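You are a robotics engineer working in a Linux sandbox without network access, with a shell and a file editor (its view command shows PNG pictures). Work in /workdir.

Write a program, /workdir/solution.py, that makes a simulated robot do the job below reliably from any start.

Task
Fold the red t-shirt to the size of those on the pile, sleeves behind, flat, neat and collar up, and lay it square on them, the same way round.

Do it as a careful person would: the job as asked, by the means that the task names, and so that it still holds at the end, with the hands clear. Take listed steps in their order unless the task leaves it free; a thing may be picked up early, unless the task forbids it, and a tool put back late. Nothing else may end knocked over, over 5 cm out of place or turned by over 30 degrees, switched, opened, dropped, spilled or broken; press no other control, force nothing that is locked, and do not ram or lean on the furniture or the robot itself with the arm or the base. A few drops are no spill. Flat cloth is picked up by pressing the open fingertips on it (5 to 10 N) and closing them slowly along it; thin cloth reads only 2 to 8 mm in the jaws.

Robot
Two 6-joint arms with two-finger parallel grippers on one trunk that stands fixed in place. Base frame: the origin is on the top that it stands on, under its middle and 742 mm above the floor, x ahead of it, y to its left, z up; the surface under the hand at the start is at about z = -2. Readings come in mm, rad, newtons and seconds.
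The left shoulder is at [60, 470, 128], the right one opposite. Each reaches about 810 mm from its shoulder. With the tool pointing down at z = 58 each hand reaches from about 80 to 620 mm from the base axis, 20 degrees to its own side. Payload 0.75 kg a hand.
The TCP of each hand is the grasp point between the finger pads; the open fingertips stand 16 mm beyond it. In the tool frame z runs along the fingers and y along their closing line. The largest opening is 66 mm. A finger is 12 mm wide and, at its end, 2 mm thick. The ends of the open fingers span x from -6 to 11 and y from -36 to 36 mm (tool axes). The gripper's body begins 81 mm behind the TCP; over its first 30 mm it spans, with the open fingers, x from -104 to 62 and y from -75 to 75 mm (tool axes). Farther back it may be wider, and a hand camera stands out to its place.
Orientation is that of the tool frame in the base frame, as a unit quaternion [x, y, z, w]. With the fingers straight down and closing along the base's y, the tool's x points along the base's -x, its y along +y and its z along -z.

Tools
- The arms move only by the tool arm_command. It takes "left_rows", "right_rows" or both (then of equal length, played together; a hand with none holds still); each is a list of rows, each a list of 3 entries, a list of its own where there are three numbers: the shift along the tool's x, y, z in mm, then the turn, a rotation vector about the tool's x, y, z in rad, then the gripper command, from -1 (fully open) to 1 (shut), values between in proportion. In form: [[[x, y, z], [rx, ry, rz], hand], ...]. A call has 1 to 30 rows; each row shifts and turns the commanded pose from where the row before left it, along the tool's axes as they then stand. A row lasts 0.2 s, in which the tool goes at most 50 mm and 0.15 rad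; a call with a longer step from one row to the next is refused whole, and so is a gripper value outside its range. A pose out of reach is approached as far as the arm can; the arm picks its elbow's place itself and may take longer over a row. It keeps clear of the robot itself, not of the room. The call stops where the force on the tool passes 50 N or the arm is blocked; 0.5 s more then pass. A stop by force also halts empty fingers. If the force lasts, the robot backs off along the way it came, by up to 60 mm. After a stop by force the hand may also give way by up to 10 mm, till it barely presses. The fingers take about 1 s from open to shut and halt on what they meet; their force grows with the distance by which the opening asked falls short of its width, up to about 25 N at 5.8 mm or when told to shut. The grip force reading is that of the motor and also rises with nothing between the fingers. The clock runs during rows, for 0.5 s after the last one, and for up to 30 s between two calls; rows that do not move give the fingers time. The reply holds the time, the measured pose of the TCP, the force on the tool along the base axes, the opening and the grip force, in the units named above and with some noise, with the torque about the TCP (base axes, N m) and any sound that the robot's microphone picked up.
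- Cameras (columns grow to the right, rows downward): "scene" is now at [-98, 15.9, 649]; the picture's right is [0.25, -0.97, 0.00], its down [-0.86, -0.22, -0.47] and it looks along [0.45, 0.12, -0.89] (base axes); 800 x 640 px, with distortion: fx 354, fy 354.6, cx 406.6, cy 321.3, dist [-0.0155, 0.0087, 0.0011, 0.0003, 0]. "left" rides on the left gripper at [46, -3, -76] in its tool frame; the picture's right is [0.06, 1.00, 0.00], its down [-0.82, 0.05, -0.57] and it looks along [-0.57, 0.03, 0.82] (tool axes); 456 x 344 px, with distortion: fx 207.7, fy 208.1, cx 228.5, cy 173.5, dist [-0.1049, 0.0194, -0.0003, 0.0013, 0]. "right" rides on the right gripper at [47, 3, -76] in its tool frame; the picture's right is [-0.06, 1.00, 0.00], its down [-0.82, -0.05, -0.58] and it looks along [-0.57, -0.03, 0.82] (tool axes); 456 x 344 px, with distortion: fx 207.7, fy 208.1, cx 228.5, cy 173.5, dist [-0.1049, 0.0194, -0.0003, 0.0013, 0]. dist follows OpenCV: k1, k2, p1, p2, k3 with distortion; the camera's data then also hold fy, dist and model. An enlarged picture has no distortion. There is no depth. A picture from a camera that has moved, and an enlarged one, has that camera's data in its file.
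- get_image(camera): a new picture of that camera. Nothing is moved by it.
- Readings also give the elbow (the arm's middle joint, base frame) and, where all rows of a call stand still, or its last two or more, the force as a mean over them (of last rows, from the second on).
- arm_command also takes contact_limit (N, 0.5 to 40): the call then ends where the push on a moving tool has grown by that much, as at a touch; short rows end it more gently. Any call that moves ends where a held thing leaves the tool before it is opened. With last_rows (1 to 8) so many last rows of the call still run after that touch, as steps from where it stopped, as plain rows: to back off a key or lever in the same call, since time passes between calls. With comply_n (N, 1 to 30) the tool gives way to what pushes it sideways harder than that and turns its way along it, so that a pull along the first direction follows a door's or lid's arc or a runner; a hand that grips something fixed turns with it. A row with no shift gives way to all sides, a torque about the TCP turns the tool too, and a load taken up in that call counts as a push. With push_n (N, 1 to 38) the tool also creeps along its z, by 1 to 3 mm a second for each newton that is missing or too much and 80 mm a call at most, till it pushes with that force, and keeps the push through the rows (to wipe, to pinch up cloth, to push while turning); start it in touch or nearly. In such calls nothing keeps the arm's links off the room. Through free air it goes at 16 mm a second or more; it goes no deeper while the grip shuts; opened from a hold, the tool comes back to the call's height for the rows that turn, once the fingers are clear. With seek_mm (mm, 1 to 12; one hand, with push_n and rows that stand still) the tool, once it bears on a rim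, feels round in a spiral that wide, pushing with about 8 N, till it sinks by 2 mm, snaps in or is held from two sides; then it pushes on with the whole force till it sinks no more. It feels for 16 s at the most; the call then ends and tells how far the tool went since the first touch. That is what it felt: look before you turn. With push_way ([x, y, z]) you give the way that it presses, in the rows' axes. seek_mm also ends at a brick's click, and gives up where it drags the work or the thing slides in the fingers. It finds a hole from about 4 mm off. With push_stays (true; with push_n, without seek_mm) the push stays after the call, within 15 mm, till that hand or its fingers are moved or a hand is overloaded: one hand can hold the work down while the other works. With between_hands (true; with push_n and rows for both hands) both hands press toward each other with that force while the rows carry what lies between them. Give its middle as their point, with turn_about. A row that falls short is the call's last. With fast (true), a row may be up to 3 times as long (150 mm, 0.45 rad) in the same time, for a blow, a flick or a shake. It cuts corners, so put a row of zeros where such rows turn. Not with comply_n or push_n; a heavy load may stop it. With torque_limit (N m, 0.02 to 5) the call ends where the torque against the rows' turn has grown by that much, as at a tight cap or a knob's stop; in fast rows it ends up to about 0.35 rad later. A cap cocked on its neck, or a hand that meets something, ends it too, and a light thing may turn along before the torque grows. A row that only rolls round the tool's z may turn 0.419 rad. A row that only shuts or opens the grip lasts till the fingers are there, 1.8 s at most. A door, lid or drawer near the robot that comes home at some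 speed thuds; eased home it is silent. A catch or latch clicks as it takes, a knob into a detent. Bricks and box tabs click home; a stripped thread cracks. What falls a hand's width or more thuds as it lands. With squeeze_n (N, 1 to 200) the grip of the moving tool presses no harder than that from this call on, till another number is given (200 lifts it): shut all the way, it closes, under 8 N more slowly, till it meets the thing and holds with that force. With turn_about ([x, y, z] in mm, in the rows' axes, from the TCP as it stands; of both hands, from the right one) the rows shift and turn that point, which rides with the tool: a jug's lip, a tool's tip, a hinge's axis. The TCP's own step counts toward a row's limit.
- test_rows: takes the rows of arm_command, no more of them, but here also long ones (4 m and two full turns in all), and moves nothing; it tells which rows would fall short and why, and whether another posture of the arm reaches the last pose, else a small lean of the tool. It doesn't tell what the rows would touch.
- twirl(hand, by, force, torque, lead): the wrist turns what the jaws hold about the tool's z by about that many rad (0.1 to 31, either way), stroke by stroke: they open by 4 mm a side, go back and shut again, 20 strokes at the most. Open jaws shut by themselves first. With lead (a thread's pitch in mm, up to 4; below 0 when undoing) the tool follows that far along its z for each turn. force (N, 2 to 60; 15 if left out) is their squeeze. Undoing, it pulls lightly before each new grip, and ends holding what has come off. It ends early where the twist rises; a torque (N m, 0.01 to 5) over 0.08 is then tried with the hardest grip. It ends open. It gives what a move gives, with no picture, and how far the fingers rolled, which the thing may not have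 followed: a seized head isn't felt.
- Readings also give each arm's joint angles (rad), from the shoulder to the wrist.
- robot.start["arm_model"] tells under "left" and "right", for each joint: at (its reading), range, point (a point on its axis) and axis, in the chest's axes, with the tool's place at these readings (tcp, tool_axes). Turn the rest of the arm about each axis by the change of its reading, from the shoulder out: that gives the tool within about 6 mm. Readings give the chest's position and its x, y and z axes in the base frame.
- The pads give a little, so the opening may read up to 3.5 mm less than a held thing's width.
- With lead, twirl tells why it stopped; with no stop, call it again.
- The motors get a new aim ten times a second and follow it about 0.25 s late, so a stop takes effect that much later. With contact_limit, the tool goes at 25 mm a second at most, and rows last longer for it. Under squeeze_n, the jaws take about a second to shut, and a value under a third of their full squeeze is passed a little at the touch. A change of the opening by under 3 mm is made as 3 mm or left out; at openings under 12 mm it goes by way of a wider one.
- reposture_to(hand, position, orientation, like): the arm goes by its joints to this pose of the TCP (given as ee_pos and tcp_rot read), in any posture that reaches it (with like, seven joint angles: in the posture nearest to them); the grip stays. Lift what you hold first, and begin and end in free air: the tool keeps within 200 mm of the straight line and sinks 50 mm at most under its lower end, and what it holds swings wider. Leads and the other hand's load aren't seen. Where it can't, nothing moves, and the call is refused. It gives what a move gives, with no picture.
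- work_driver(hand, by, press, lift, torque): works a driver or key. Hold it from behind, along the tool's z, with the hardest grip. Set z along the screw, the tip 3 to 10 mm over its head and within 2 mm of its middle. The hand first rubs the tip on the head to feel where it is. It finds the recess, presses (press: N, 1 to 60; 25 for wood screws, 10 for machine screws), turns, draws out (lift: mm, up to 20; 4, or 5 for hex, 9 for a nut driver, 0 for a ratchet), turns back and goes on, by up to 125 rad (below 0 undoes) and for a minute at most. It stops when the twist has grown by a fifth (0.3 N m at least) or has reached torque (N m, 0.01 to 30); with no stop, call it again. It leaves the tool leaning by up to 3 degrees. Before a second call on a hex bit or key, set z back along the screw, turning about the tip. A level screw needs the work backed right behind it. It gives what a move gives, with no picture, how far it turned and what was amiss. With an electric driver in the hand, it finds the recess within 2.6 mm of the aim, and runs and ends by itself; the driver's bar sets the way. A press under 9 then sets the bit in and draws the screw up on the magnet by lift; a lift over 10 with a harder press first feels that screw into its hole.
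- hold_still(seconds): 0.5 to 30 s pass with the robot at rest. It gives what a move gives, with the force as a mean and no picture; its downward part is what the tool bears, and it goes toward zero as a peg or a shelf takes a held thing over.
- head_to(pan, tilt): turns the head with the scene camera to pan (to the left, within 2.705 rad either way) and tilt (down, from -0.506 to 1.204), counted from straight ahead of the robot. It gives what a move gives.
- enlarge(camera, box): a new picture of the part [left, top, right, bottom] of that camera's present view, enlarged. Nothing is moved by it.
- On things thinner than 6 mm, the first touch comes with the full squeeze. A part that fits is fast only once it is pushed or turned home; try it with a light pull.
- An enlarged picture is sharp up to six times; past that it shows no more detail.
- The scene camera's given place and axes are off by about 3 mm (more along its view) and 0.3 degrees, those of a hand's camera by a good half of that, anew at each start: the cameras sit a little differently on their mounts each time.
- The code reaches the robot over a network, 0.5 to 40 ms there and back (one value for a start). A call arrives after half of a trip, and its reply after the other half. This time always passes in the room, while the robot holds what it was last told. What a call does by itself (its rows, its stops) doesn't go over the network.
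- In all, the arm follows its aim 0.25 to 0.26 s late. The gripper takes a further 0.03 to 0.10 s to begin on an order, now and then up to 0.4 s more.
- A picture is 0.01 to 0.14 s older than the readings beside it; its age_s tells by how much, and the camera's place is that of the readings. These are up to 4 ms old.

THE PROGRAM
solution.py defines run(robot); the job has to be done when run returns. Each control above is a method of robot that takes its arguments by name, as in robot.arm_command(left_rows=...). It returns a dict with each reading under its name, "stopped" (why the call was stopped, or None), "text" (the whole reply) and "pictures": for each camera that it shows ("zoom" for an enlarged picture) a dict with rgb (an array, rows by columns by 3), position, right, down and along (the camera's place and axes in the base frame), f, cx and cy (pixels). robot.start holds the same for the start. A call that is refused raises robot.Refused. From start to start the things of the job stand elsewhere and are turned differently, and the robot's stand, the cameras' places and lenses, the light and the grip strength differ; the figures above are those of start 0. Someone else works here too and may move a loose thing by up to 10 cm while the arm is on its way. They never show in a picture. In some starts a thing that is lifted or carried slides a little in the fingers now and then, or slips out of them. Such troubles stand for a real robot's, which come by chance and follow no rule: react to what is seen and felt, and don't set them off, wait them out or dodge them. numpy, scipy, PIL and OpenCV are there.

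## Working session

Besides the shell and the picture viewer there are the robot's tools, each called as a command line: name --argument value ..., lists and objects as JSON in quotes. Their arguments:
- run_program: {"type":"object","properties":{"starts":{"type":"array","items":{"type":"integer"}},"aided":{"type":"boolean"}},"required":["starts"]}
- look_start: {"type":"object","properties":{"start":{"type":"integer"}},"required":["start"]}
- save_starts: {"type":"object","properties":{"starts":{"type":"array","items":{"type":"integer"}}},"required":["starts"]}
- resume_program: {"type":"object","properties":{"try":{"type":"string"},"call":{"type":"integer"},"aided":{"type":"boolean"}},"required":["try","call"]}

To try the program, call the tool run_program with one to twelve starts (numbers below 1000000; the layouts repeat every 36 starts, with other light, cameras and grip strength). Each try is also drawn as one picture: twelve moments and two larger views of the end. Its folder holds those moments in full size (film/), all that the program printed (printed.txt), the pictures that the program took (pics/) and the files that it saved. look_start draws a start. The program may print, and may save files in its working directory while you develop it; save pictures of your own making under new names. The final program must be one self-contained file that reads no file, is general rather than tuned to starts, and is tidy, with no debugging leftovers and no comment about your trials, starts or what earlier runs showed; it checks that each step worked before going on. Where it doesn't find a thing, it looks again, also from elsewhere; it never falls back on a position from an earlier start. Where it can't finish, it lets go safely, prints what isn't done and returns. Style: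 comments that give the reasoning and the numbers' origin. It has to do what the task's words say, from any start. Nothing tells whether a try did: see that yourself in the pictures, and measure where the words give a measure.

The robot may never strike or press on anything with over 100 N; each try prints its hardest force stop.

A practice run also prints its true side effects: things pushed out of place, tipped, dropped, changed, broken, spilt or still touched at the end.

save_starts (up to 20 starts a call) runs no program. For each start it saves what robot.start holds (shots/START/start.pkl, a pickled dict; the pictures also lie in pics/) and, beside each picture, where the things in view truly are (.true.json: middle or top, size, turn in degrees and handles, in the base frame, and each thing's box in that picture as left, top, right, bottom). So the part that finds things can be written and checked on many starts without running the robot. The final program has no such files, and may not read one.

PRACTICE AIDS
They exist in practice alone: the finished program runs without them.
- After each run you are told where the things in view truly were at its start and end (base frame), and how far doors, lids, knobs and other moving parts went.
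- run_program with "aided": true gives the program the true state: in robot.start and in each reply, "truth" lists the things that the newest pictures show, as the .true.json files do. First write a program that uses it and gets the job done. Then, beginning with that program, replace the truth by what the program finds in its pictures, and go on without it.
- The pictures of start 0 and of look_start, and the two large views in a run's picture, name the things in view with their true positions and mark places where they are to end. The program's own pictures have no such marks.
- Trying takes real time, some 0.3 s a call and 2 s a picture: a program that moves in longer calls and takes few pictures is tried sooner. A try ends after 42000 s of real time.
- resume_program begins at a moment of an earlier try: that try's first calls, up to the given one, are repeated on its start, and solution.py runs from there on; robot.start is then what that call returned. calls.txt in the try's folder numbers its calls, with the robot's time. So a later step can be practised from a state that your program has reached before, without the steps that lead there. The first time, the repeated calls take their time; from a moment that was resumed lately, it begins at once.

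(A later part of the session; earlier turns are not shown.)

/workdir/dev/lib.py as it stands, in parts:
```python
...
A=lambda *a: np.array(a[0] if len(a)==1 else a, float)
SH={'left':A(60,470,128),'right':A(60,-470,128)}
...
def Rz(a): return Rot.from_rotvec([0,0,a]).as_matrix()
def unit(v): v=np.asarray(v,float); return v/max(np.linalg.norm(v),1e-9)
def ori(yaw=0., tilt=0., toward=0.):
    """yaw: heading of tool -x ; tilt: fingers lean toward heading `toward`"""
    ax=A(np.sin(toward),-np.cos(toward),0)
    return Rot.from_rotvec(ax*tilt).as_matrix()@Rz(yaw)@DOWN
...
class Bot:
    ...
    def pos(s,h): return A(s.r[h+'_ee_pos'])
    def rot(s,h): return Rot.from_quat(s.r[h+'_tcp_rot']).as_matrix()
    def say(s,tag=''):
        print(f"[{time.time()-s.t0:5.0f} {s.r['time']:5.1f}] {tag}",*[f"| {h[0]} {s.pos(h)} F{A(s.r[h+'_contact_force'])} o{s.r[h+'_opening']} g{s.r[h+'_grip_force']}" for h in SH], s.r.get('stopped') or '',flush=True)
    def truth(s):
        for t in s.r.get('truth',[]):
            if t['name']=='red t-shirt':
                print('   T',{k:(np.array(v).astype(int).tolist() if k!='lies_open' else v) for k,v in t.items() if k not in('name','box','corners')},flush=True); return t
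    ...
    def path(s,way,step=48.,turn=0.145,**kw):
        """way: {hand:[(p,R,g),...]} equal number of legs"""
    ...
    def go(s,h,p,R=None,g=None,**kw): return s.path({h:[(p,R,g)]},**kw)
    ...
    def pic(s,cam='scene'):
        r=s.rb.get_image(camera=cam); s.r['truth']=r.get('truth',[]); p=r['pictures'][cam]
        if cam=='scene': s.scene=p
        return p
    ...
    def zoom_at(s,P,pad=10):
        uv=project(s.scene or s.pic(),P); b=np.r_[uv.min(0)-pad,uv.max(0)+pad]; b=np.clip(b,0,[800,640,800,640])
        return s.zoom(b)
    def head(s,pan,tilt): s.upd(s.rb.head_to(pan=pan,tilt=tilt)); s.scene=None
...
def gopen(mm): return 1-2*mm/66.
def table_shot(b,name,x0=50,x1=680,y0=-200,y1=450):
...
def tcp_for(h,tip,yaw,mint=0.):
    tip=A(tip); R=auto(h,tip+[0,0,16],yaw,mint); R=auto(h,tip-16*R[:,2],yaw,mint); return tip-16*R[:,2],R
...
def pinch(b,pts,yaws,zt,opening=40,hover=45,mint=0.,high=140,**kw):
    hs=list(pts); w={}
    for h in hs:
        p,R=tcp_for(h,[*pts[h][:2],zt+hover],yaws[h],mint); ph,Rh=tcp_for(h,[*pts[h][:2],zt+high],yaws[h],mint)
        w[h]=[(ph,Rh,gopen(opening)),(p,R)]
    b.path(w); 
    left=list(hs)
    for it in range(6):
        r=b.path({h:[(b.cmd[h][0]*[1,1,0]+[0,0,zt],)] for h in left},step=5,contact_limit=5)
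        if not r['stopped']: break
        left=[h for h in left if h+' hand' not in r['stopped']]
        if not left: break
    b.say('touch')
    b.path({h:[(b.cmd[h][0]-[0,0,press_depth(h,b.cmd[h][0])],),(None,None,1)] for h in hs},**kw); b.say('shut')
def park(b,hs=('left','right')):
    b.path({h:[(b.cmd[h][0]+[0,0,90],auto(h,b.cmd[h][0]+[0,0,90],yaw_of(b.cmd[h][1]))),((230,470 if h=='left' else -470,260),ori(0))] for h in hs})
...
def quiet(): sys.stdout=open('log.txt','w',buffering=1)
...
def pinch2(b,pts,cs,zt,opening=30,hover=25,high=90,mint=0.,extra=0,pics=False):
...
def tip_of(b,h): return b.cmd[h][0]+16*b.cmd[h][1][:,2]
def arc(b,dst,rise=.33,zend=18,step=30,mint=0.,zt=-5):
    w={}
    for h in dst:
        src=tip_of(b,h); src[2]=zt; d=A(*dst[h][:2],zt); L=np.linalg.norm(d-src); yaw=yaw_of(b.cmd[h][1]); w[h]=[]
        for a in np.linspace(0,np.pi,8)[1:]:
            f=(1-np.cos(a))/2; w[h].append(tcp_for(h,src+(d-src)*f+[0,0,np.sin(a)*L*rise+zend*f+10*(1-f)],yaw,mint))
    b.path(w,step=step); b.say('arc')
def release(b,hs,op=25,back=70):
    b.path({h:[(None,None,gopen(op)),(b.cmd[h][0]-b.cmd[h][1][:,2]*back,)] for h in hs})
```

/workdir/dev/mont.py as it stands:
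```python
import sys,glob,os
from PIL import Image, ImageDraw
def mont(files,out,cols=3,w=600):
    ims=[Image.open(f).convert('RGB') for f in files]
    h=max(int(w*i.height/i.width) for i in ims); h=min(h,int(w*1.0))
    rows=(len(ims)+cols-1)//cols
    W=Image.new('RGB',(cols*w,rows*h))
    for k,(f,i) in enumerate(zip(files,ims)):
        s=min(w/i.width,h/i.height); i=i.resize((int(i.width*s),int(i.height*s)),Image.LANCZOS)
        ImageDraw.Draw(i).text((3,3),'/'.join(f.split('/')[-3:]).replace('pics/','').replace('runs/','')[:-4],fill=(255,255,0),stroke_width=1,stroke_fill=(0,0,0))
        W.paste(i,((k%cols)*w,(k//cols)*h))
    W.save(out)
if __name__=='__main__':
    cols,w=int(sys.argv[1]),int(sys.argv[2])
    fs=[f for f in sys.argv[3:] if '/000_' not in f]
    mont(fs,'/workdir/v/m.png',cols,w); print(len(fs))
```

View /workdir/v/m.png

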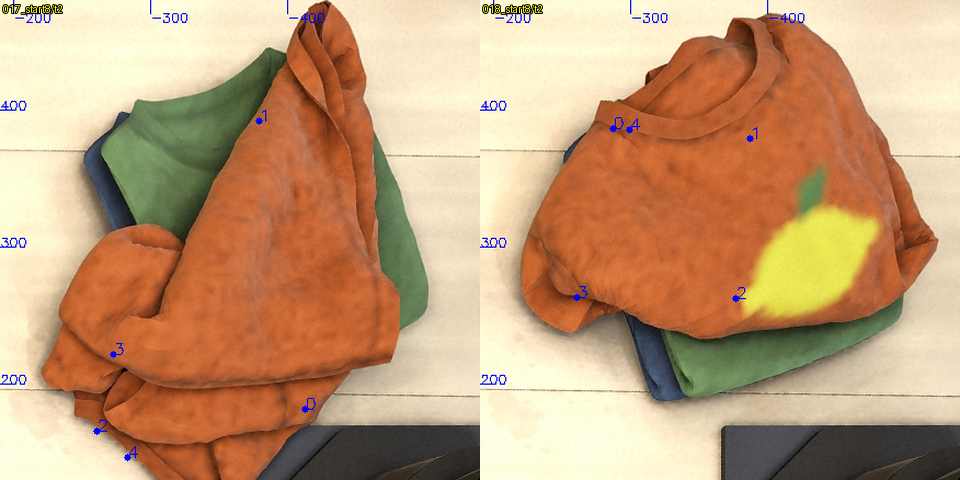

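View /workdir/runs/018_start8/film.png

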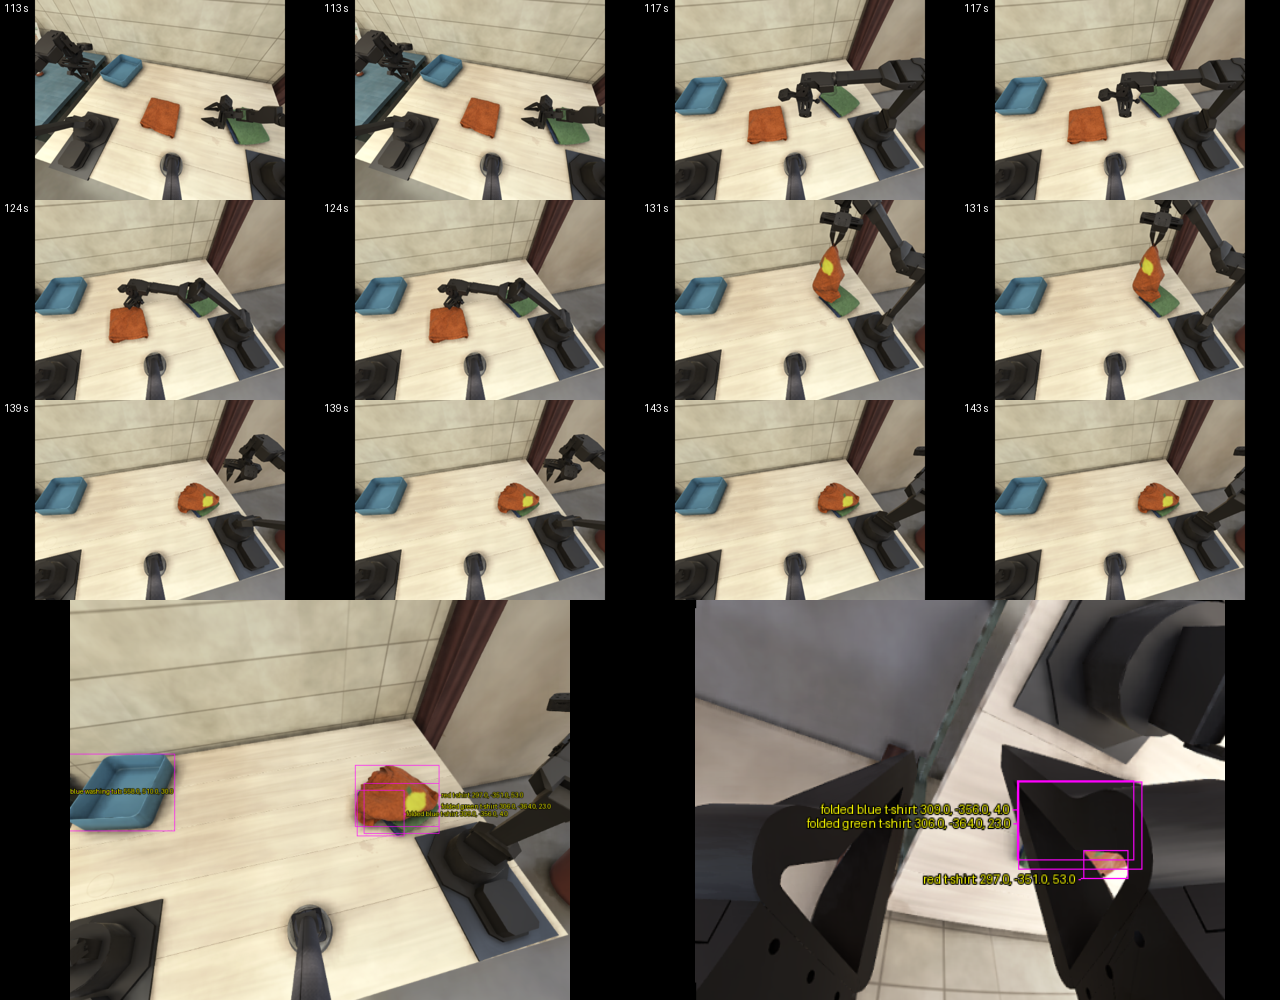

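```bash
cd /workdir
cat > solution.py <<'E'
import sys; sys.path.insert(0,'/workdir/dev')
from lib import *
def shot(b,n,y=-365):
    z,t=table_shot(b,n,110,480,y-185,y+185)
def run(robot):
    quiet(); b=Bot(robot); zt=-5; k=int(os.getcwd().split('/')[-1][:3])%2
    b.go('right',(200,-100,150),ori(1.3)); b.head(-0.25,0.95); b.pic()
    pinch2(b,{'right':(268,24)},{'right':np.pi/2},zt,pics=True,opening=46,hover=45,extra=2)
    T=lambda x,y,z,yaw=0: tcp_for('right',(x,y,z),yaw)
    b.path({'right':[T(268,0,25),T(268,-120,25)]},step=25); b.say('a'); shot(b,'t1',-60)
    b.path({'right':[T(268,-200,70),T(268,-330,70)]},step=20); b.say('b'); shot(b,'t2',-270)
    b.path({'right':[T(268,-400,65),T(290,-445,60,.2),T(324,-446,48,.38)]},step=20); b.say('c'); shot(b,'t3')
    release(b,['right'],op=36); b.go('right',b.cmd['right'][0]+[0,0,100]);b.go('right',(160,-680,260),ori(-1)); shot(b,'t4')
E
```

```text
(no output)
```

resume_program --try "015_start8" --call 65 --aided true

```text
start 8: the program ran to its end; ended at 138 s after 17 calls; force stops 0; side effects: none; picture: runs/019_start8/film.png
truly, at the start (base frame, mm): red t-shirt middle [311.0, 8.0, 20.0], its own corners (two of the hem, then the upper outer ends) [[321.0, 24.0, -4.0], [258.0, 3.0, -4.0], [218.0, -12.0, 0.0], [397.0, 57.0, -4.0]], the middle of its top edge [198.0, 31.0, -4.0], 24% lying open; folded green t-shirt middle [306.0, -364.0, 24.0]; folded blue t-shirt middle [309.0, -356.0, 5.0]
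truly, at the end (base frame, mm): red t-shirt middle [260.0, -317.0, 18.0], its own corners (two of the hem, then the upper outer ends) [[162.0, -215.0, 2.0], [187.0, -411.0, 17.0], [280.0, -348.0, 31.0], [259.0, -283.0, 23.0]], the middle of its top edge [148.0, -253.0, -4.0], 30% lying open; folded green t-shirt middle [331.0, -441.0, 24.0]; folded blue t-shirt middle [331.0, -429.0, 4.0]; blue washing tub middle [558.0, 510.0, 30.0], turned -11.0 degrees
```

```bash
cd /workdir; cat runs/019_start8/log.txt | cut -c1-220; python dev/mont.py 4 380 runs/019_start8/t?.png
```

```text
[   19 122.4] touch | l [224.2 472.6 254.4] F[-0.3  0.2  0.1] o24.7 g0.1 | r [268.7  31.5  17.5] F[-0.6 -0.1  3.8] o45.7 g0.0 stopped in row 12 (right hand): the force on the tool changed by as much as was asked; the com
[   48 125.2] shut | l [224.2 472.6 254.4] F[ 0.6  0.4 -0.8] o24.7 g0.0 | r [269.4  35.   17.1] F[-1.9 -2.1  7.9] o3.6 g20.1 
[   72 127.2] a | l [224.2 472.5 254.4] F[1.2 0.2 0.4] o24.7 g0.0 | r [ 270.2 -111.3   37.1] F[ 2.9  6.4 -2. ] o3.4 g20.1 
   T {'centre': [268, -18, 10], 'top_z': 40, 'own_corners': [[166, 53, 0], [141, -113, 3], [316, -63, 12], [275, 5, 25]], 'lies_open': 0.29, 'neck': [160, 11, -4]}
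[  105 130.2] b | l [224.2 472.5 254.4] F[ 1.5 -0.1  0.3] o24.7 g0.1 | r [ 272.5 -320.8   80.9] F[4.2 3.2 0.4] o3.4 g19.8 
   T {'centre': [263, -202, 19], 'top_z': 81, 'own_corners': [[196, -75, 0], [167, -294, 0], [278, -246, 20], [272, -170, 24]], 'lies_open': 0.3, 'neck': [171, -108, -4]}
[  138 132.7] c | l [224.2 472.5 254.4] F[ 0.5 -0.9  0.1] o24.7 g0.0 | r [ 324.2 -436.1   55.4] F[-4.2  0.1  0.7] o3.4 g19.5 
   T {'centre': [262, -321, 21], 'top_z': 72, 'own_corners': [[161, -220, 9], [194, -413, 34], [283, -353, 32], [257, -286, 24]], 'lies_open': 0.3, 'neck': [148, -254, -4]}
   T {'centre': [260, -317, 18], 'top_z': 70, 'own_corners': [[162, -215, 2], [187, -411, 17], [280, -348, 31], [259, -283, 23]], 'lies_open': 0.3, 'neck': [148, -253, -4]}
4
```

View /workdir/v/m.png

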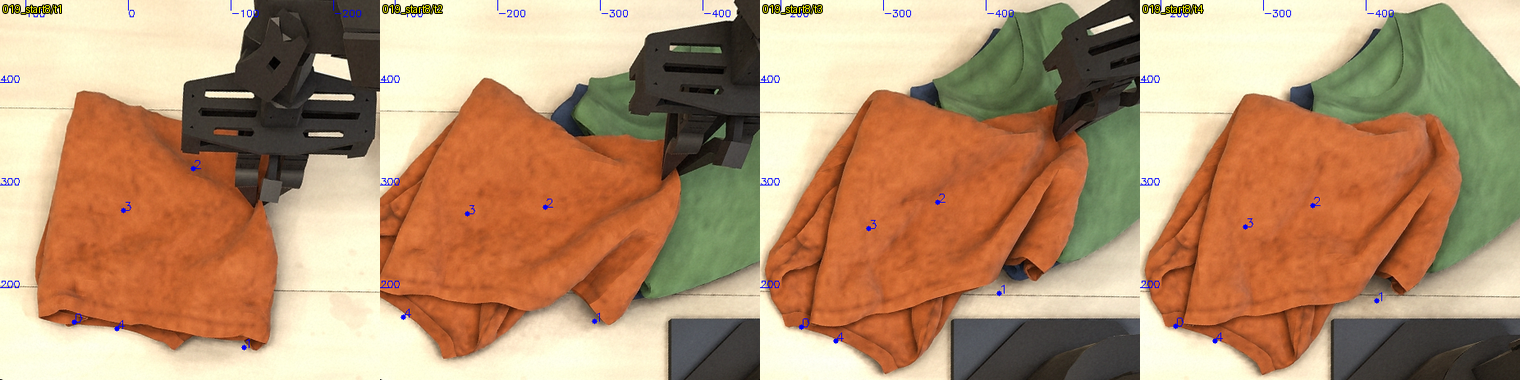

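```bash
cd /workdir
cat >> dev/lib.py <<'E'
def thing(b,n): return [t for t in b.r['truth'] if n in t['name']][0]
def push(b,h,p,n,D,zt,tilt=.6):
    """tips start at p, lean toward heading n, travel D"""
    R=ori(n,tilt,n); t=A(*p[:2],zt)-16*R[:,2]
    b.path({h:[(t+[0,0,130],R,-1),(t+[0,0,25],R)]}); b.go(h,t-[0,0,8],step=5,contact_limit=5); b.say('table')
    q=b.cmd[h][0]+[0,0,6]; D=A(*D[:2],0)
    b.path({h:[(q,),(q+D,),(q+D-unit(D)*25+[0,0,10],),(q+D-unit(D)*40+[0,0,140],)]},step=[20,20,30,48]); b.say('pushed')
E
cat > solution.py <<'E'
import sys; sys.path.insert(0,'/workdir/dev')
from lib import *
def shot(b,n,y=-365):
    z,t=table_shot(b,n,110,480,y-185,y+185); print([(t['name'],t['centre']) for t in b.r['truth']])
def run(robot):
    quiet(); b=Bot(robot); zt=-5; k=int(os.getcwd().split('/')[-1][:3])%2
    b.go('right',(200,-100,150),ori(1.3)); b.head(-0.25,0.95); b.pic()
    c0=A(298,-366,0); D=A(-30,200,0); d=unit(D)
    push(b,'right',c0-d*115,np.radians(112),D+d*25,zt); b.go('right',(200,-500,260),ori(1.)); shot(b,'t1',-165)
    g=thing(b,'green'); C=A(g['corners']); zp=g['top_z']; C=C[np.argsort(C[:,0])]; near=C[:2].mean(0); far=C[2:].mean(0); u=unit((far-near)*[1,1,0]); near[2]=far[2]=zp; v=A(-u[1],u[0],0); pa=np.arctan2(u[1],u[0]); print(near,far,pa)
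    if k==0: pts={'left':(168,172),'right':(162,66)}; s=near+u*12; e=far-u*32
    else: pts={'left':(358,180),'right':(352,45)}; s=far-u*5; e=near+u*22
    pinch2(b,pts,{'left':-.04,'right':-.04},zt,pics=True,opening=46,hover=45,extra=2,mint=.6)
    m=(tip_of(b,'left')+tip_of(b,'right'))/2; W=np.linalg.norm(tip_of(b,'left')-tip_of(b,'right'))/2+2
    def both(ms,step):
        b.path({h:[tcp_for(h,A(p)+Rz(a)@A(0,sg*W,0),a-sg*np.pi/2,.6) for p,a in ms] for h,sg in(('left',1),('right',-1))},step=step)
    top=A(265,m[1],0)
    both([(m+(top-m)*f+[0,0,z],0) for f,z in((.3,100),(1,220),(1,300))],35); b.say('up'); b.zoom_at([(265,270,320),(265,-60,320),(265,110,0)]); b.truth()
    both([(s+[0,0,260],pa)],35); b.say('over'); b.zoom_at([s+(0,170,300),s+(0,-170,300),s+(0,0,-40)]); b.truth()
    L=200
    both([(s+[0,0,L],pa)]+[(s+(e-s)*(a+np.sin(a*np.pi/2))/2+[0,0,22+(L-32)*(1-a+np.cos(a*np.pi/2))/2],pa) for a in np.linspace(0,1,7)[1:]],25); b.say('laid'); shot(b,'t2',-165)
    release(b,['left','right'],op=36); park(b); shot(b,'t3',-165)
    c=(near+far)/2; D=(c0-c)*[1,1,0]; d=unit(D)
    push(b,'right',c-d*130,pa-np.pi/2,D+d*35,zt); b.go('right',(200,0,300),ori(0)); shot(b,'t4')
E
```

```text
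(no output)
```

resume_program --try "015_start8" --call 65 --aided true

```text
start 8: the program ran to its end; ended at 165 s after 28 calls; force stops 0; side effects: none; picture: runs/020_start8/film.png
truly, at the start (base frame, mm): red t-shirt middle [311.0, 8.0, 20.0], its own corners (two of the hem, then the upper outer ends) [[321.0, 24.0, -4.0], [258.0, 3.0, -4.0], [218.0, -12.0, 0.0], [397.0, 57.0, -4.0]], the middle of its top edge [198.0, 31.0, -4.0], 24% lying open; folded green t-shirt middle [306.0, -364.0, 24.0]; folded blue t-shirt middle [309.0, -356.0, 5.0]
truly, at the end (base frame, mm): red t-shirt middle [285.0, -374.0, 47.0], its own corners (two of the hem, then the upper outer ends) [[371.0, -280.0, 64.0], [340.0, -426.0, 80.0], [286.0, -404.0, 40.0], [199.0, -349.0, 81.0]], the middle of its top edge [325.0, -443.0, 57.0], 29% lying open; blue washing tub middle [558.0, 510.0, 30.0], turned -11.0 degrees; folded green t-shirt middle [303.0, -334.0, 23.0]; folded blue t-shirt middle [307.0, -326.0, 4.0]
```

resume_program --try "015_start8" --call 65 --aided true

```text
start 8: the program ran to its end; ended at 164 s after 28 calls; force stops 0; side effects: none; picture: runs/021_start8/film.png
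truly, at the start (base frame, mm): red t-shirt middle [311.0, 8.0, 20.0], its own corners (two of the hem, then the upper outer ends) [[321.0, 24.0, -4.0], [258.0, 3.0, -4.0], [218.0, -12.0, 0.0], [397.0, 57.0, -4.0]], the middle of its top edge [198.0, 31.0, -4.0], 24% lying open; folded green t-shirt middle [306.0, -364.0, 24.0]; folded blue t-shirt middle [309.0, -356.0, 5.0]
truly, at the end (base frame, mm): red t-shirt middle [294.0, -355.0, 46.0], its own corners (two of the hem, then the upper outer ends) [[353.0, -237.0, 50.0], [371.0, -423.0, 3.0], [271.0, -393.0, 39.0], [286.0, -305.0, 39.0]], the middle of its top edge [417.0, -358.0, 38.0], 32% lying open; blue washing tub middle [558.0, 510.0, 30.0], turned -11.0 degrees; folded green t-shirt middle [306.0, -343.0, 23.0]; folded blue t-shirt middle [310.0, -335.0, 4.0]
```

```bash
cd /workdir; for r in 020 021; do cat runs/${r}_start8/log.txt | cut -c1-170; done; python dev/mont.py 4 380 $(for r in 020 021; do ls runs/${r}_start8/pics/*zoom.png | tail -5 | head -2; ls runs/${r}_start8/t[34].png; done)
```

```text
[   11 121.6] table | l [224.3 472.8 254.3] F[-0.1 -0.2 -0.2] o24.7 g0.0 | r [ 323.9 -483.2   11.1] F[ 0.4 -2.2  3.2] o65.8 g0.0 stopped in row 7 (right hand): the force 
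[   22 125.5] pushed | l [224.3 472.8 254.3] F[ 0.9 -0.5 -0.2] o24.7 g0.0 | r [ 288.7 -299.3  154.1] F[-0.3  0.6 -2.8] o66.0 g0.0 
   T {'centre': [267, 120, 9], 'top_z': 39, 'own_corners': [[159, 159, 0], [131, 29, 4], [323, 79, 17], [272, 142, 26]], 'lies_open': 0.3, 'neck': [161, 119, -4]}
[('red t-shirt', [267.0, 120.0, 9.0]), ('folded green t-shirt', [279.0, -185.0, 24.0]), ('blue washing tub', [558.0, 510.0, 30.0]), ('folded blue t-shirt', [282.0, -178.0
[ 169.5 -220.    35. ] [ 364. -163.   35.] 0.2850769188460882
[   61 135.4] touch | l [173.  179.3  21.9] F[ 0.9 -1.2  1.9] o45.6 g0.1 | r [162.8  63.1  20.6] F[-0.3  0.9  1.3] o45.7 g0.1 stopped in row 6 (right hand): the force on 
[   96 138.7] shut | l [177.8 175.9  20.9] F[1.5 0.1 7.1] o4.1 g20.3 | r [166.5  66.1  20. ] F[ 0.3 -1.4  6.8] o4.8 g21.0 
[  121 141.4] up | l [255.9 181.  310.9] F[-2.1  2.2 -4.3] o3.7 g19.2 | r [256.9  55.3 313.1] F[-2.4 -6.8 -4.5] o4.6 g20.4 
   T {'centre': [263, 93, 188], 'top_z': 316, 'own_corners': [[251, 153, 292], [222, 26, 301], [308, 76, 147], [221, 141, 138]], 'lies_open': 0.17, 'neck': [241, 20, 235]
[  144 144.0] over | l [ 155.5 -151.9  301.8] F[-1.2  9.8 -5.7] o3.7 g19.3 | r [ 190.1 -275.4  305.1] F[-0.1  3.2  2.8] o4.4 g20.5 
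   T {'centre': [192, -244, 178], 'top_z': 302, 'own_corners': [[151, -187, 291], [162, -311, 288], [245, -248, 140], [140, -206, 118]], 'lies_open': 0.16, 'neck': [193, 
[  180 147.6] laid | l [ 313.7 -114.9   78.7] F[ 0.5 -1.7  2. ] o3.7 g19.2 | r [ 341.5 -222.1   72.2] F[-0.1 -0.4  3.4] o4.4 g19.5 
   T {'centre': [269, -223, 50], 'top_z': 91, 'own_corners': [[308, -145, 64], [319, -267, 69], [271, -255, 39], [189, -197, 86]], 'lies_open': 0.26, 'neck': [320, -277, 
[('red t-shirt', [269.0, -223.0, 50.0]), ('folded green t-shirt', [280.0, -186.0, 23.0]), ('folded blue t-shirt', [283.0, -178.0, 4.0])]
   T {'centre': [264, -226, 48], 'top_z': 92, 'own_corners': [[342, -124, 64], [322, -271, 83], [267, -257, 41], [175, -207, 80]], 'lies_open': 0.3, 'neck': [309, -290, 6
[('red t-shirt', [264.0, -226.0, 48.0]), ('folded green t-shirt', [279.0, -186.0, 23.0]), ('folded blue t-shirt', [282.0, -179.0, 4.0]), ('blue washing tub', [558.0, 510.
[  217 158.8] table | l [232.7 470.8 257.4] F[ 0.4 -0.3 -1.7] o35.9 g0.0 | r [245.3 -46.   11.9] F[-0.5 -2.3 -0.1] o66.0 g0.0 stopped in row 7 (right hand): the force on 
[  240 162.5] pushed | l [232.6 470.8 257.4] F[-1.   0.4 -1. ] o35.9 g0.0 | r [ 274.  -220.3  147.4] F[ 1.1  0.1 -2.5] o66.0 g0.1 
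   >> ['right hand out of reach, approached as far as the arm can: row 10 (row 10: joint 5 at its end (1 is at the shoulder); short by 6.0 mm and 0.035 rad)']
   T {'centre': [285, -374, 47], 'top_z': 89, 'own_corners': [[371, -280, 64], [340, -426, 80], [286, -404, 40], [199, -349, 81]], 'lies_open': 0.29, 'neck': [325, -443, 
[('red t-shirt', [285.0, -374.0, 47.0]), ('blue washing tub', [558.0, 510.0, 30.0]), ('folded green t-shirt', [303.0, -334.0, 23.0]), ('folded blue t-shirt', [307.0, -326
[   11 121.6] table | l [224.3 472.8 254.3] F[-0.2 -0.2 -0.2] o24.7 g0.0 | r [ 323.5 -483.1   11.2] F[-0.3 -1.2  3.3] o66.0 g0.4 stopped in row 7 (right hand): the force 
[   22 125.5] pushed | l [224.3 472.8 254.3] F[ 0.9 -0.5 -0.2] o24.7 g0.0 | r [ 289.  -299.6  154.4] F[-0.3  0.5 -2.7] o66.0 g0.0 
   T {'centre': [267, 120, 9], 'top_z': 39, 'own_corners': [[159, 159, 0], [131, 29, 4], [323, 79, 17], [272, 142, 26]], 'lies_open': 0.3, 'neck': [161, 119, -4]}
[('red t-shirt', [267.0, 120.0, 9.0]), ('folded green t-shirt', [279.0, -185.0, 24.0]), ('blue washing tub', [558.0, 510.0, 30.0]), ('folded blue t-shirt', [283.0, -178.0
[ 170.  -219.5   35. ] [ 364.5 -163.5   35. ] 0.28033562497378556
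[   72 135.2] touch | l [362.8 188.2  24.8] F[1.1 0.4 2.8] o45.7 g0.2 | r [353.2  40.9  20.2] F[0.4 0.9 2. ] o45.9 g0.3 stopped in row 6 (right hand): the force on the to
[  103 138.0] shut | l [364.7 183.8  24.6] F[-2.1  0.7  9.8] o5.6 g19.6 | r [350.4  45.2  20.6] F[-0.9 -0.2  8.6] o5.4 g20.5 
[  129 140.8] up | l [262.3 188.5 306.8] F[-0.8 -0.2 -3.9] o5.1 g17.3 | r [258.4  37.3 312.4] F[-2.2 -5.2 -4.3] o4.9 g18.9 
   T {'centre': [267, 114, 207], 'top_z': 306, 'own_corners': [[263, 190, 102], [236, 15, 91], [259, 76, 254], [245, 150, 222]], 'lies_open': 0.1, 'neck': [297, 88, 89]}
[  155 143.1] over | l [339.9 -86.  302.6] F[-4.4  8.5 -5.7] o4.9 g17.5 | r [ 372.6 -230.8  308.1] F[3.2 3.7 3.5] o4.9 g19.1 
   T {'centre': [366, -166, 201], 'top_z': 301, 'own_corners': [[345, -94, 94], [366, -275, 87], [367, -205, 243], [333, -137, 212]], 'lies_open': 0.11, 'neck': [402, -19
[  214 146.8] laid | l [ 182.6 -139.5   75. ] F[ 0.8 -2.6  2.4] o4.9 g17.2 | r [ 206.7 -283.5   75.3] F[ 1.  -0.4  3.7] o4.9 g18.4 
   T {'centre': [265, -197, 45], 'top_z': 69, 'own_corners': [[317, -81, 54], [346, -265, 6], [244, -237, 38], [255, -148, 38]], 'lies_open': 0.31, 'neck': [387, -191, 38
[('red t-shirt', [265.0, -197.0, 45.0]), ('folded green t-shirt', [278.0, -185.0, 23.0]), ('folded blue t-shirt', [282.0, -178.0, 4.0])]
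   T {'centre': [267, -197, 46], 'top_z': 72, 'own_corners': [[320, -80, 53], [347, -266, 7], [245, -237, 39], [258, -148, 39]], 'lies_open': 0.32, 'neck': [389, -193, 38
[('red t-shirt', [267.0, -197.0, 46.0]), ('folded green t-shirt', [279.0, -186.0, 23.0]), ('folded blue t-shirt', [283.0, -178.0, 4.0]), ('blue washing tub', [558.0, 510.
[  248 158.0] table | l [227.8 470.5 254.6] F[ 1.6  0.4 -0.4] o36.0 g0.0 | r [245.7 -50.2  11.5] F[-0.5 -2.1 -0.1] o66.0 g0.0 stopped in row 7 (right hand): the force on 
[  277 161.7] pushed | l [227.8 470.5 254.6] F[0.2 1.1 0.3] o36.0 g0.0 | r [ 274.7 -222.3  149.6] F[ 1.1  0.1 -2.5] o66.0 g0.1 
   >> ['right hand out of reach, approached as far as the arm can: row 10 (row 10: joint 5 at its end (1 is at the shoulder); short by 11.0 mm and 0.052 rad)']
   T {'centre': [294, -355, 46], 'top_z': 69, 'own_corners': [[353, -237, 50], [371, -423, 3], [271, -393, 39], [286, -305, 39]], 'lies_open': 0.32, 'neck': [417, -358, 3
[('red t-shirt', [294.0, -355.0, 46.0]), ('blue washing tub', [558.0, 510.0, 30.0]), ('folded green t-shirt', [306.0, -343.0, 23.0]), ('folded blue t-shirt', [310.0, -335
8
```

View /workdir/v/m.png

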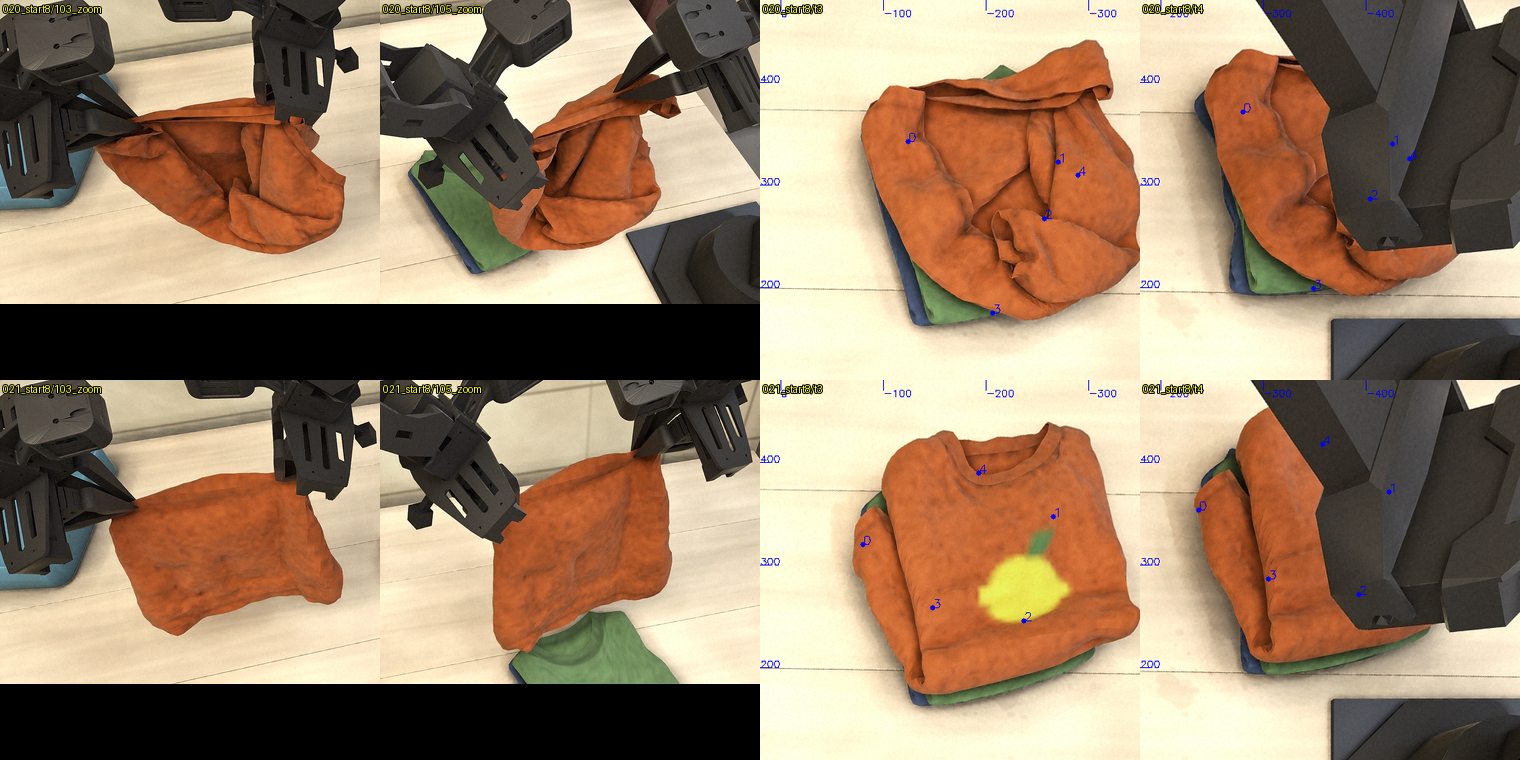

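```bash
cd /workdir
cat > solution.py <<'E'
import sys; sys.path.insert(0,'/workdir/dev')
from lib import *
def shot(b,n):
    z,t=table_shot(b,n,100,620,-170,390); return A(t['own_corners'])
def away(b,h): b.go(h,(260,400 if h=='left' else -260,200),ori(-.8 if h=='left' else .8))
def run(robot):
    quiet(); b=Bot(robot); zt=-5
    o=A(147,113,zt); u=A(1,-.012,0); v=A(.012,1,0); P=lambda a,c,z=0: o+a*u+c*v+[0,0,z]
    H=np.pi/2
    for h,s in(('left',1),('right',-1)):
        pinch2(b,{h:P(408,152*s)},{h:H},zt,high=70)
        arc(b,{h:P(408,36*s)},zend=10); release(b,[h]); away(b,h)
    oc=shot(b,'t1')
    for h,s,i in(('left',1,3),('right',-1,2)):
        pinch2(b,{h:oc[i]+u*10+v*s*2},{h:np.radians(70*s)},zt,pics=True,high=70)
        arc(b,{h:P(112,-40*s)},zend=18,rise=.38); release(b,[h]); away(b,h); oc=shot(b,'t%d'%(5-i))
    pinch2(b,{'left':P(420,56),'right':P(420,-56)},{'left':np.radians(15),'right':np.radians(-25)},zt,pics=True,opening=34,hover=40,mint=.5,extra=2)
    arc(b,{'left':P(60,58),'right':P(60,-58)},zend=20,rise=.33,mint=.5); release(b,['left','right']); park(b); shot(b,'t4')
E
```

```text
(no output)
```

resume_program --try "012_start8" --call 24 --aided true

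```text
start 8: the program ran to its end; ended at 117 s after 40 calls; force stops 0; side effects: none; picture: runs/022_start8/film.png
truly, at the start (base frame, mm): red t-shirt middle [311.0, 8.0, 20.0], its own corners (two of the hem, then the upper outer ends) [[321.0, 24.0, -4.0], [258.0, 3.0, -4.0], [218.0, -12.0, 0.0], [397.0, 57.0, -4.0]], the middle of its top edge [198.0, 31.0, -4.0], 24% lying open; folded green t-shirt middle [306.0, -364.0, 24.0]; folded blue t-shirt middle [309.0, -356.0, 5.0]
truly, at the end (base frame, mm): red t-shirt middle [355.0, 109.0, 3.0], its own corners (two of the hem, then the upper outer ends) [[560.0, 143.0, 4.0], [557.0, 85.0, 13.0], [263.0, 143.0, 25.0], [264.0, 67.0, 10.0]], the middle of its top edge [159.0, 119.0, -4.0], 55% lying open; folded green t-shirt middle [306.0, -364.0, 24.0]; folded blue t-shirt middle [309.0, -356.0, 5.0]; blue washing tub middle [558.0, 510.0, 30.0], turned -11.0 degrees
```

```bash
cd /workdir; cat runs/022_start8/log.txt | cut -c1-170 | tail -12; python dev/mont.py 3 420 runs/022_start8/t?.png $(ls runs/022_start8/pics/*[tf]t.png runs/022_start8/pics/*right.png| sort -u | tail -2); tail -14 runs/022_start8/calls.txt
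```

```text
[  156  76.6] touch | l [299.  331.1  14.2] F[ 1.4 -1.   2.8] o30.1 g0.3 | r [ 260.8 -258.9  197.2] F[0.5 0.9 0.7] o25.3 g0.0 stopped in row 8 (left hand): the force on t
[  174  79.0] shut | l [299.1 329.7  13.8] F[ 0.  -0.8  4.3] o1.9 g20.3 | r [ 260.8 -258.9  197.2] F[-0.1  0.9  1.3] o25.3 g0.1 
[  200  82.3] arc | l [265.3  71.2  30.2] F[-3.8  4.9  1.1] o1.9 g20.0 | r [ 260.8 -258.9  197.2] F[ 0.   0.5 -0.3] o25.3 g0.1 
   T {'centre': [357, 92, 2], 'top_z': 32, 'own_corners': [[560, 143, 4], [559, 61, 18], [273, -107, 3], [263, 68, 13]], 'lies_open': 0.65, 'neck': [160, 119, -4]}
[  233  90.4] touch | l [262.7 396.4 198.2] F[-1.3 -0.2 -0.5] o24.8 g0.1 | r [ 290.9 -103.7   12.7] F[0.3 0.8 1.5] o30.4 g0.2 stopped in row 8 (right hand): the force on 
[  253  92.8] shut | l [262.7 396.4 198.2] F[0.5 0.8 0.1] o24.8 g0.0 | r [ 291.9 -100.9   12.6] F[-1.4  0.2  6.9] o2.0 g19.8 
[  282  96.4] arc | l [262.7 396.4 198.2] F[-0.7 -0.1  0.4] o24.8 g0.1 | r [269.2 149.7  33.9] F[-0.6 -6.4  0.5] o1.9 g19.1 
   T {'centre': [355, 109, 3], 'top_z': 34, 'own_corners': [[560, 143, 4], [556, 85, 13], [266, 142, 26], [265, 67, 11]], 'lies_open': 0.55, 'neck': [159, 118, -4]}
[  303 105.3] touch | l [572.6 172.2  48.2] F[ 1.8 -0.8 -0.5] o33.8 g0.0 | r [569.   45.   50.4] F[-1.9 -1.1 -1. ] o33.8 g0.2 stopped in row 3 (left hand): the force on t
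[  312 107.4] shut | l [573.2 170.3  40.5] F[-4.3  1.6  0.6] o0.0 g8.1 | r [569.8  44.9  32. ] F[6.2 4.6 0.7] o0.0 g8.6 
[  325 112.1] arc | l [212.8 171.   34.9] F[-0.1 -0.5  2.9] o0.0 g7.6 | r [213.5  51.4  34.5] F[-0.3  1.1  2.6] o0.0 g9.1 
   T {'centre': [355, 109, 3], 'top_z': 30, 'own_corners': [[560, 143, 4], [557, 85, 13], [263, 143, 25], [264, 67, 10]], 'lies_open': 0.55, 'neck': [159, 119, -4]}
6
51 96.4 s arm_command
52 97.7 s arm_command
53 100.0 s arm_command
54 100.0 s enlarge
55 103.3 s arm_command
56 103.3 s get_image
57 103.3 s get_image
58 104.2 s arm_command
59 105.3 s arm_command
60 107.4 s arm_command
61 112.1 s arm_command
62 113.7 s arm_command
63 117.3 s arm_command
64 117.3 s enlarge
```

View /workdir/v/m.png

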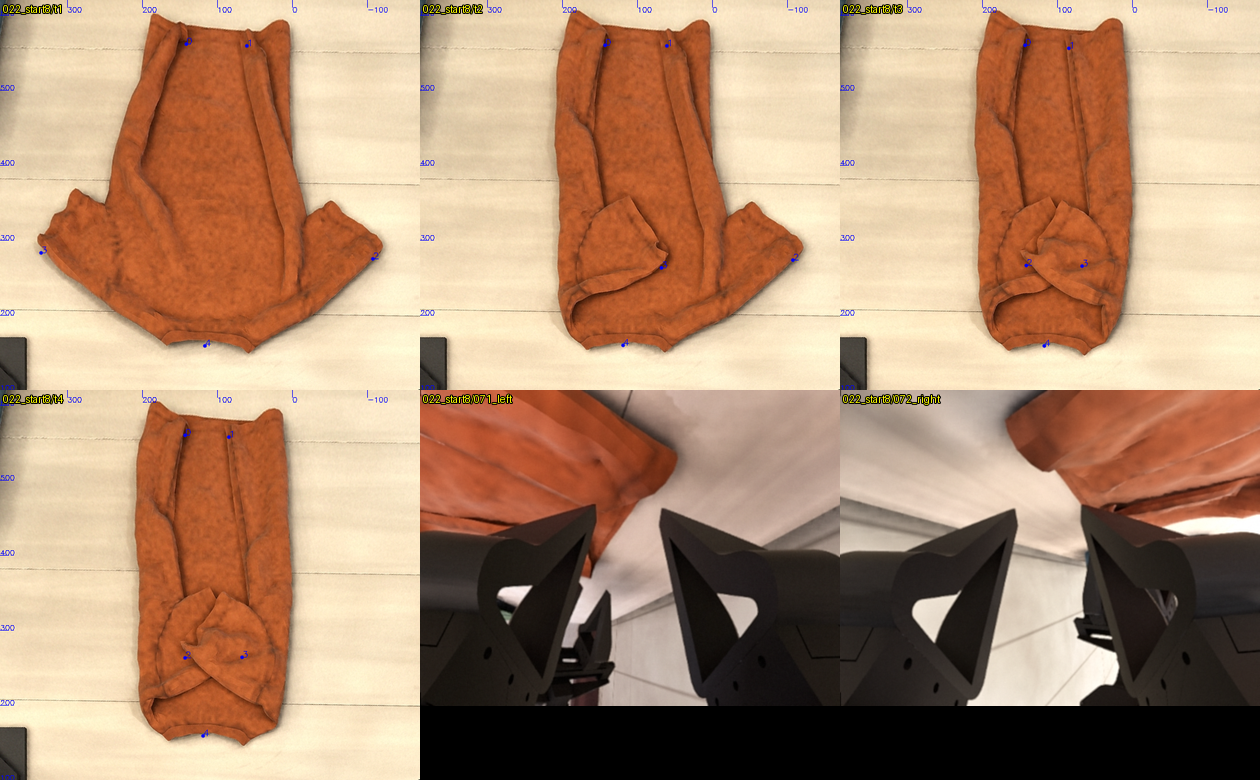

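```bash
cd /workdir
python - <<'E'
s=open('/workdir/dev/lib.py').read()
old="""        if not r['stopped']: break
        left=[h for h in left if h+' hand' not in r['stopped']]
        if not left: break
    b.say('touch')
    b.path({h:[(b.cmd[h][0]-[0,0,extra"""
new="""        if not r['stopped']: break
        b.say('stop')
        left=[h for h in left if h+' hand' not in r['stopped'] or (b.pos(h)+16*b.rot(h)[:,2])[2]>zt+20]
        if not left: break
    b.path({h:[(b.cmd[h][0]-[0,0,extra"""
assert old in s
open('/workdir/dev/lib.py','w').write(s.replace(old,new))
E
cat > dev/late.py <<'E'
from lib import *
zt=-5
def shot(b,n,y=-165):
    z,t=table_shot(b,n,110,480,y-185,y+185)
def transfer(b,pts,opening=54,wipe=25,back=25,mint=.6,zend=12):
    g=thing(b,'green'); C=A(g['corners']); zp=g['top_z']; C=C[np.argsort(C[:,0])]; near=C[:2].mean(0); far=C[2:].mean(0); u=unit((far-near)*[1,1,0]); near[2]=far[2]=zp; v=A(-u[1],u[0],0); pa=np.arctan2(u[1],u[0]); print(near,far,pa)
    s=near+u*15; e=far-u*back
    pinch2(b,pts,{'left':-.012,'right':-.012},zt,pics=True,opening=opening,hover=35,extra=2,mint=mint)
    m=(tip_of(b,'left')+tip_of(b,'right'))/2; W=np.linalg.norm(tip_of(b,'left')-tip_of(b,'right'))/2+1
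    def both(ms,step):
        b.path({h:[tcp_for(h,A(p)+Rz(a)@A(0,sg*W,0),a-sg*np.pi/2,mint) for p,a in ms] for h,sg in(('left',1),('right',-1))},step=step)
    top=A(265,m[1],0)
    both([(m+[8,0,50],0)],25); b.zoom_at([(120,230,0),(120,-10,0),(265,110,60)]); b.truth()
    both([(m+(top-m)*f+[0,0,z],0) for f,z in((.3,100),(1,220),(1,290))],35); b.say('up'); b.zoom_at([(265,270,320),(265,-60,320),(265,110,0)]); b.truth()
    both([(s+[0,0,250],pa)],35); b.say('over'); b.zoom_at([s+(0,170,300),s+(0,-170,300),s+(0,0,-40)]); b.truth()
    L=200
    both([(s+[0,0,L],pa)]+[(s+(e-s)*(a+np.sin(a*np.pi/2))/2+[0,0,zend+(L-10-zend)*(1-a+np.cos(a*np.pi/2))/2],pa) for a in np.linspace(0,1,7)[1:]],25); b.say('laid'); shot(b,'t2')
    b.path({h:[(None,None,gopen(26)),(b.cmd[h][0]+u*wipe+[0,0,6],),(b.cmd[h][0]+u*wipe-b.cmd[h][1][:,2]*70,)] for h in SH},step=[20,15,40]); park(b); shot(b,'t3')
E
cat > solution.py <<'E'
import sys; sys.path.insert(0,'/workdir/dev')
from late import *
def run(robot):
    quiet(); b=Bot(robot); zt=-5
    o=A(147,113,zt); u=A(1,-.012,0); v=A(.012,1,0); P=lambda a,c,z=0: o+a*u+c*v+[0,0,z]
    pinch2(b,{'left':P(420,56),'right':P(420,-56)},{'left':np.radians(15),'right':np.radians(-25)},zt,opening=34,hover=40,mint=.5,extra=2)
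    arc(b,{'left':P(60,58),'right':P(60,-58)},zend=20,rise=.33,mint=.5); release(b,['left','right']); park(b); b.head(0,0.95); shot(b,'t0',110)
    c0=A(298,-366,0); D=A(-30,200,0); d=unit(D)
    push(b,'right',c0-d*115,np.radians(112),D+d*25,zt); b.go('right',(200,-500,260),ori(1.)); shot(b,'t1',-165)
    transfer(b,{'left':P(22,58),'right':P(22,-56)})
E
```

```text
(no output)
```

resume_program --try "022_start8" --call 54 --aided true

```text
start 8: the program ran to its end; ended at 163 s after 32 calls; force stops 0; side effects: yd pile was pushed out of place; yd pile was pushed out of place; picture: runs/023_start8/film.png
truly, at the start (base frame, mm): red t-shirt middle [311.0, 8.0, 20.0], its own corners (two of the hem, then the upper outer ends) [[321.0, 24.0, -4.0], [258.0, 3.0, -4.0], [218.0, -12.0, 0.0], [397.0, 57.0, -4.0]], the middle of its top edge [198.0, 31.0, -4.0], 24% lying open; folded green t-shirt middle [306.0, -364.0, 24.0]; folded blue t-shirt middle [309.0, -356.0, 5.0]
truly, at the end (base frame, mm): red t-shirt middle [232.0, -160.0, 36.0], its own corners (two of the hem, then the upper outer ends) [[261.0, -159.0, 77.0], [374.0, -216.0, 50.0], [223.0, -77.0, 22.0], [161.0, -126.0, 24.0]], the middle of its top edge [162.0, -21.0, -4.0], 35% lying open; folded green t-shirt middle [285.0, -193.0, 24.0]; folded blue t-shirt middle [290.0, -185.0, 4.0]; blue washing tub middle [558.0, 510.0, 30.0], turned -11.0 degrees
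```

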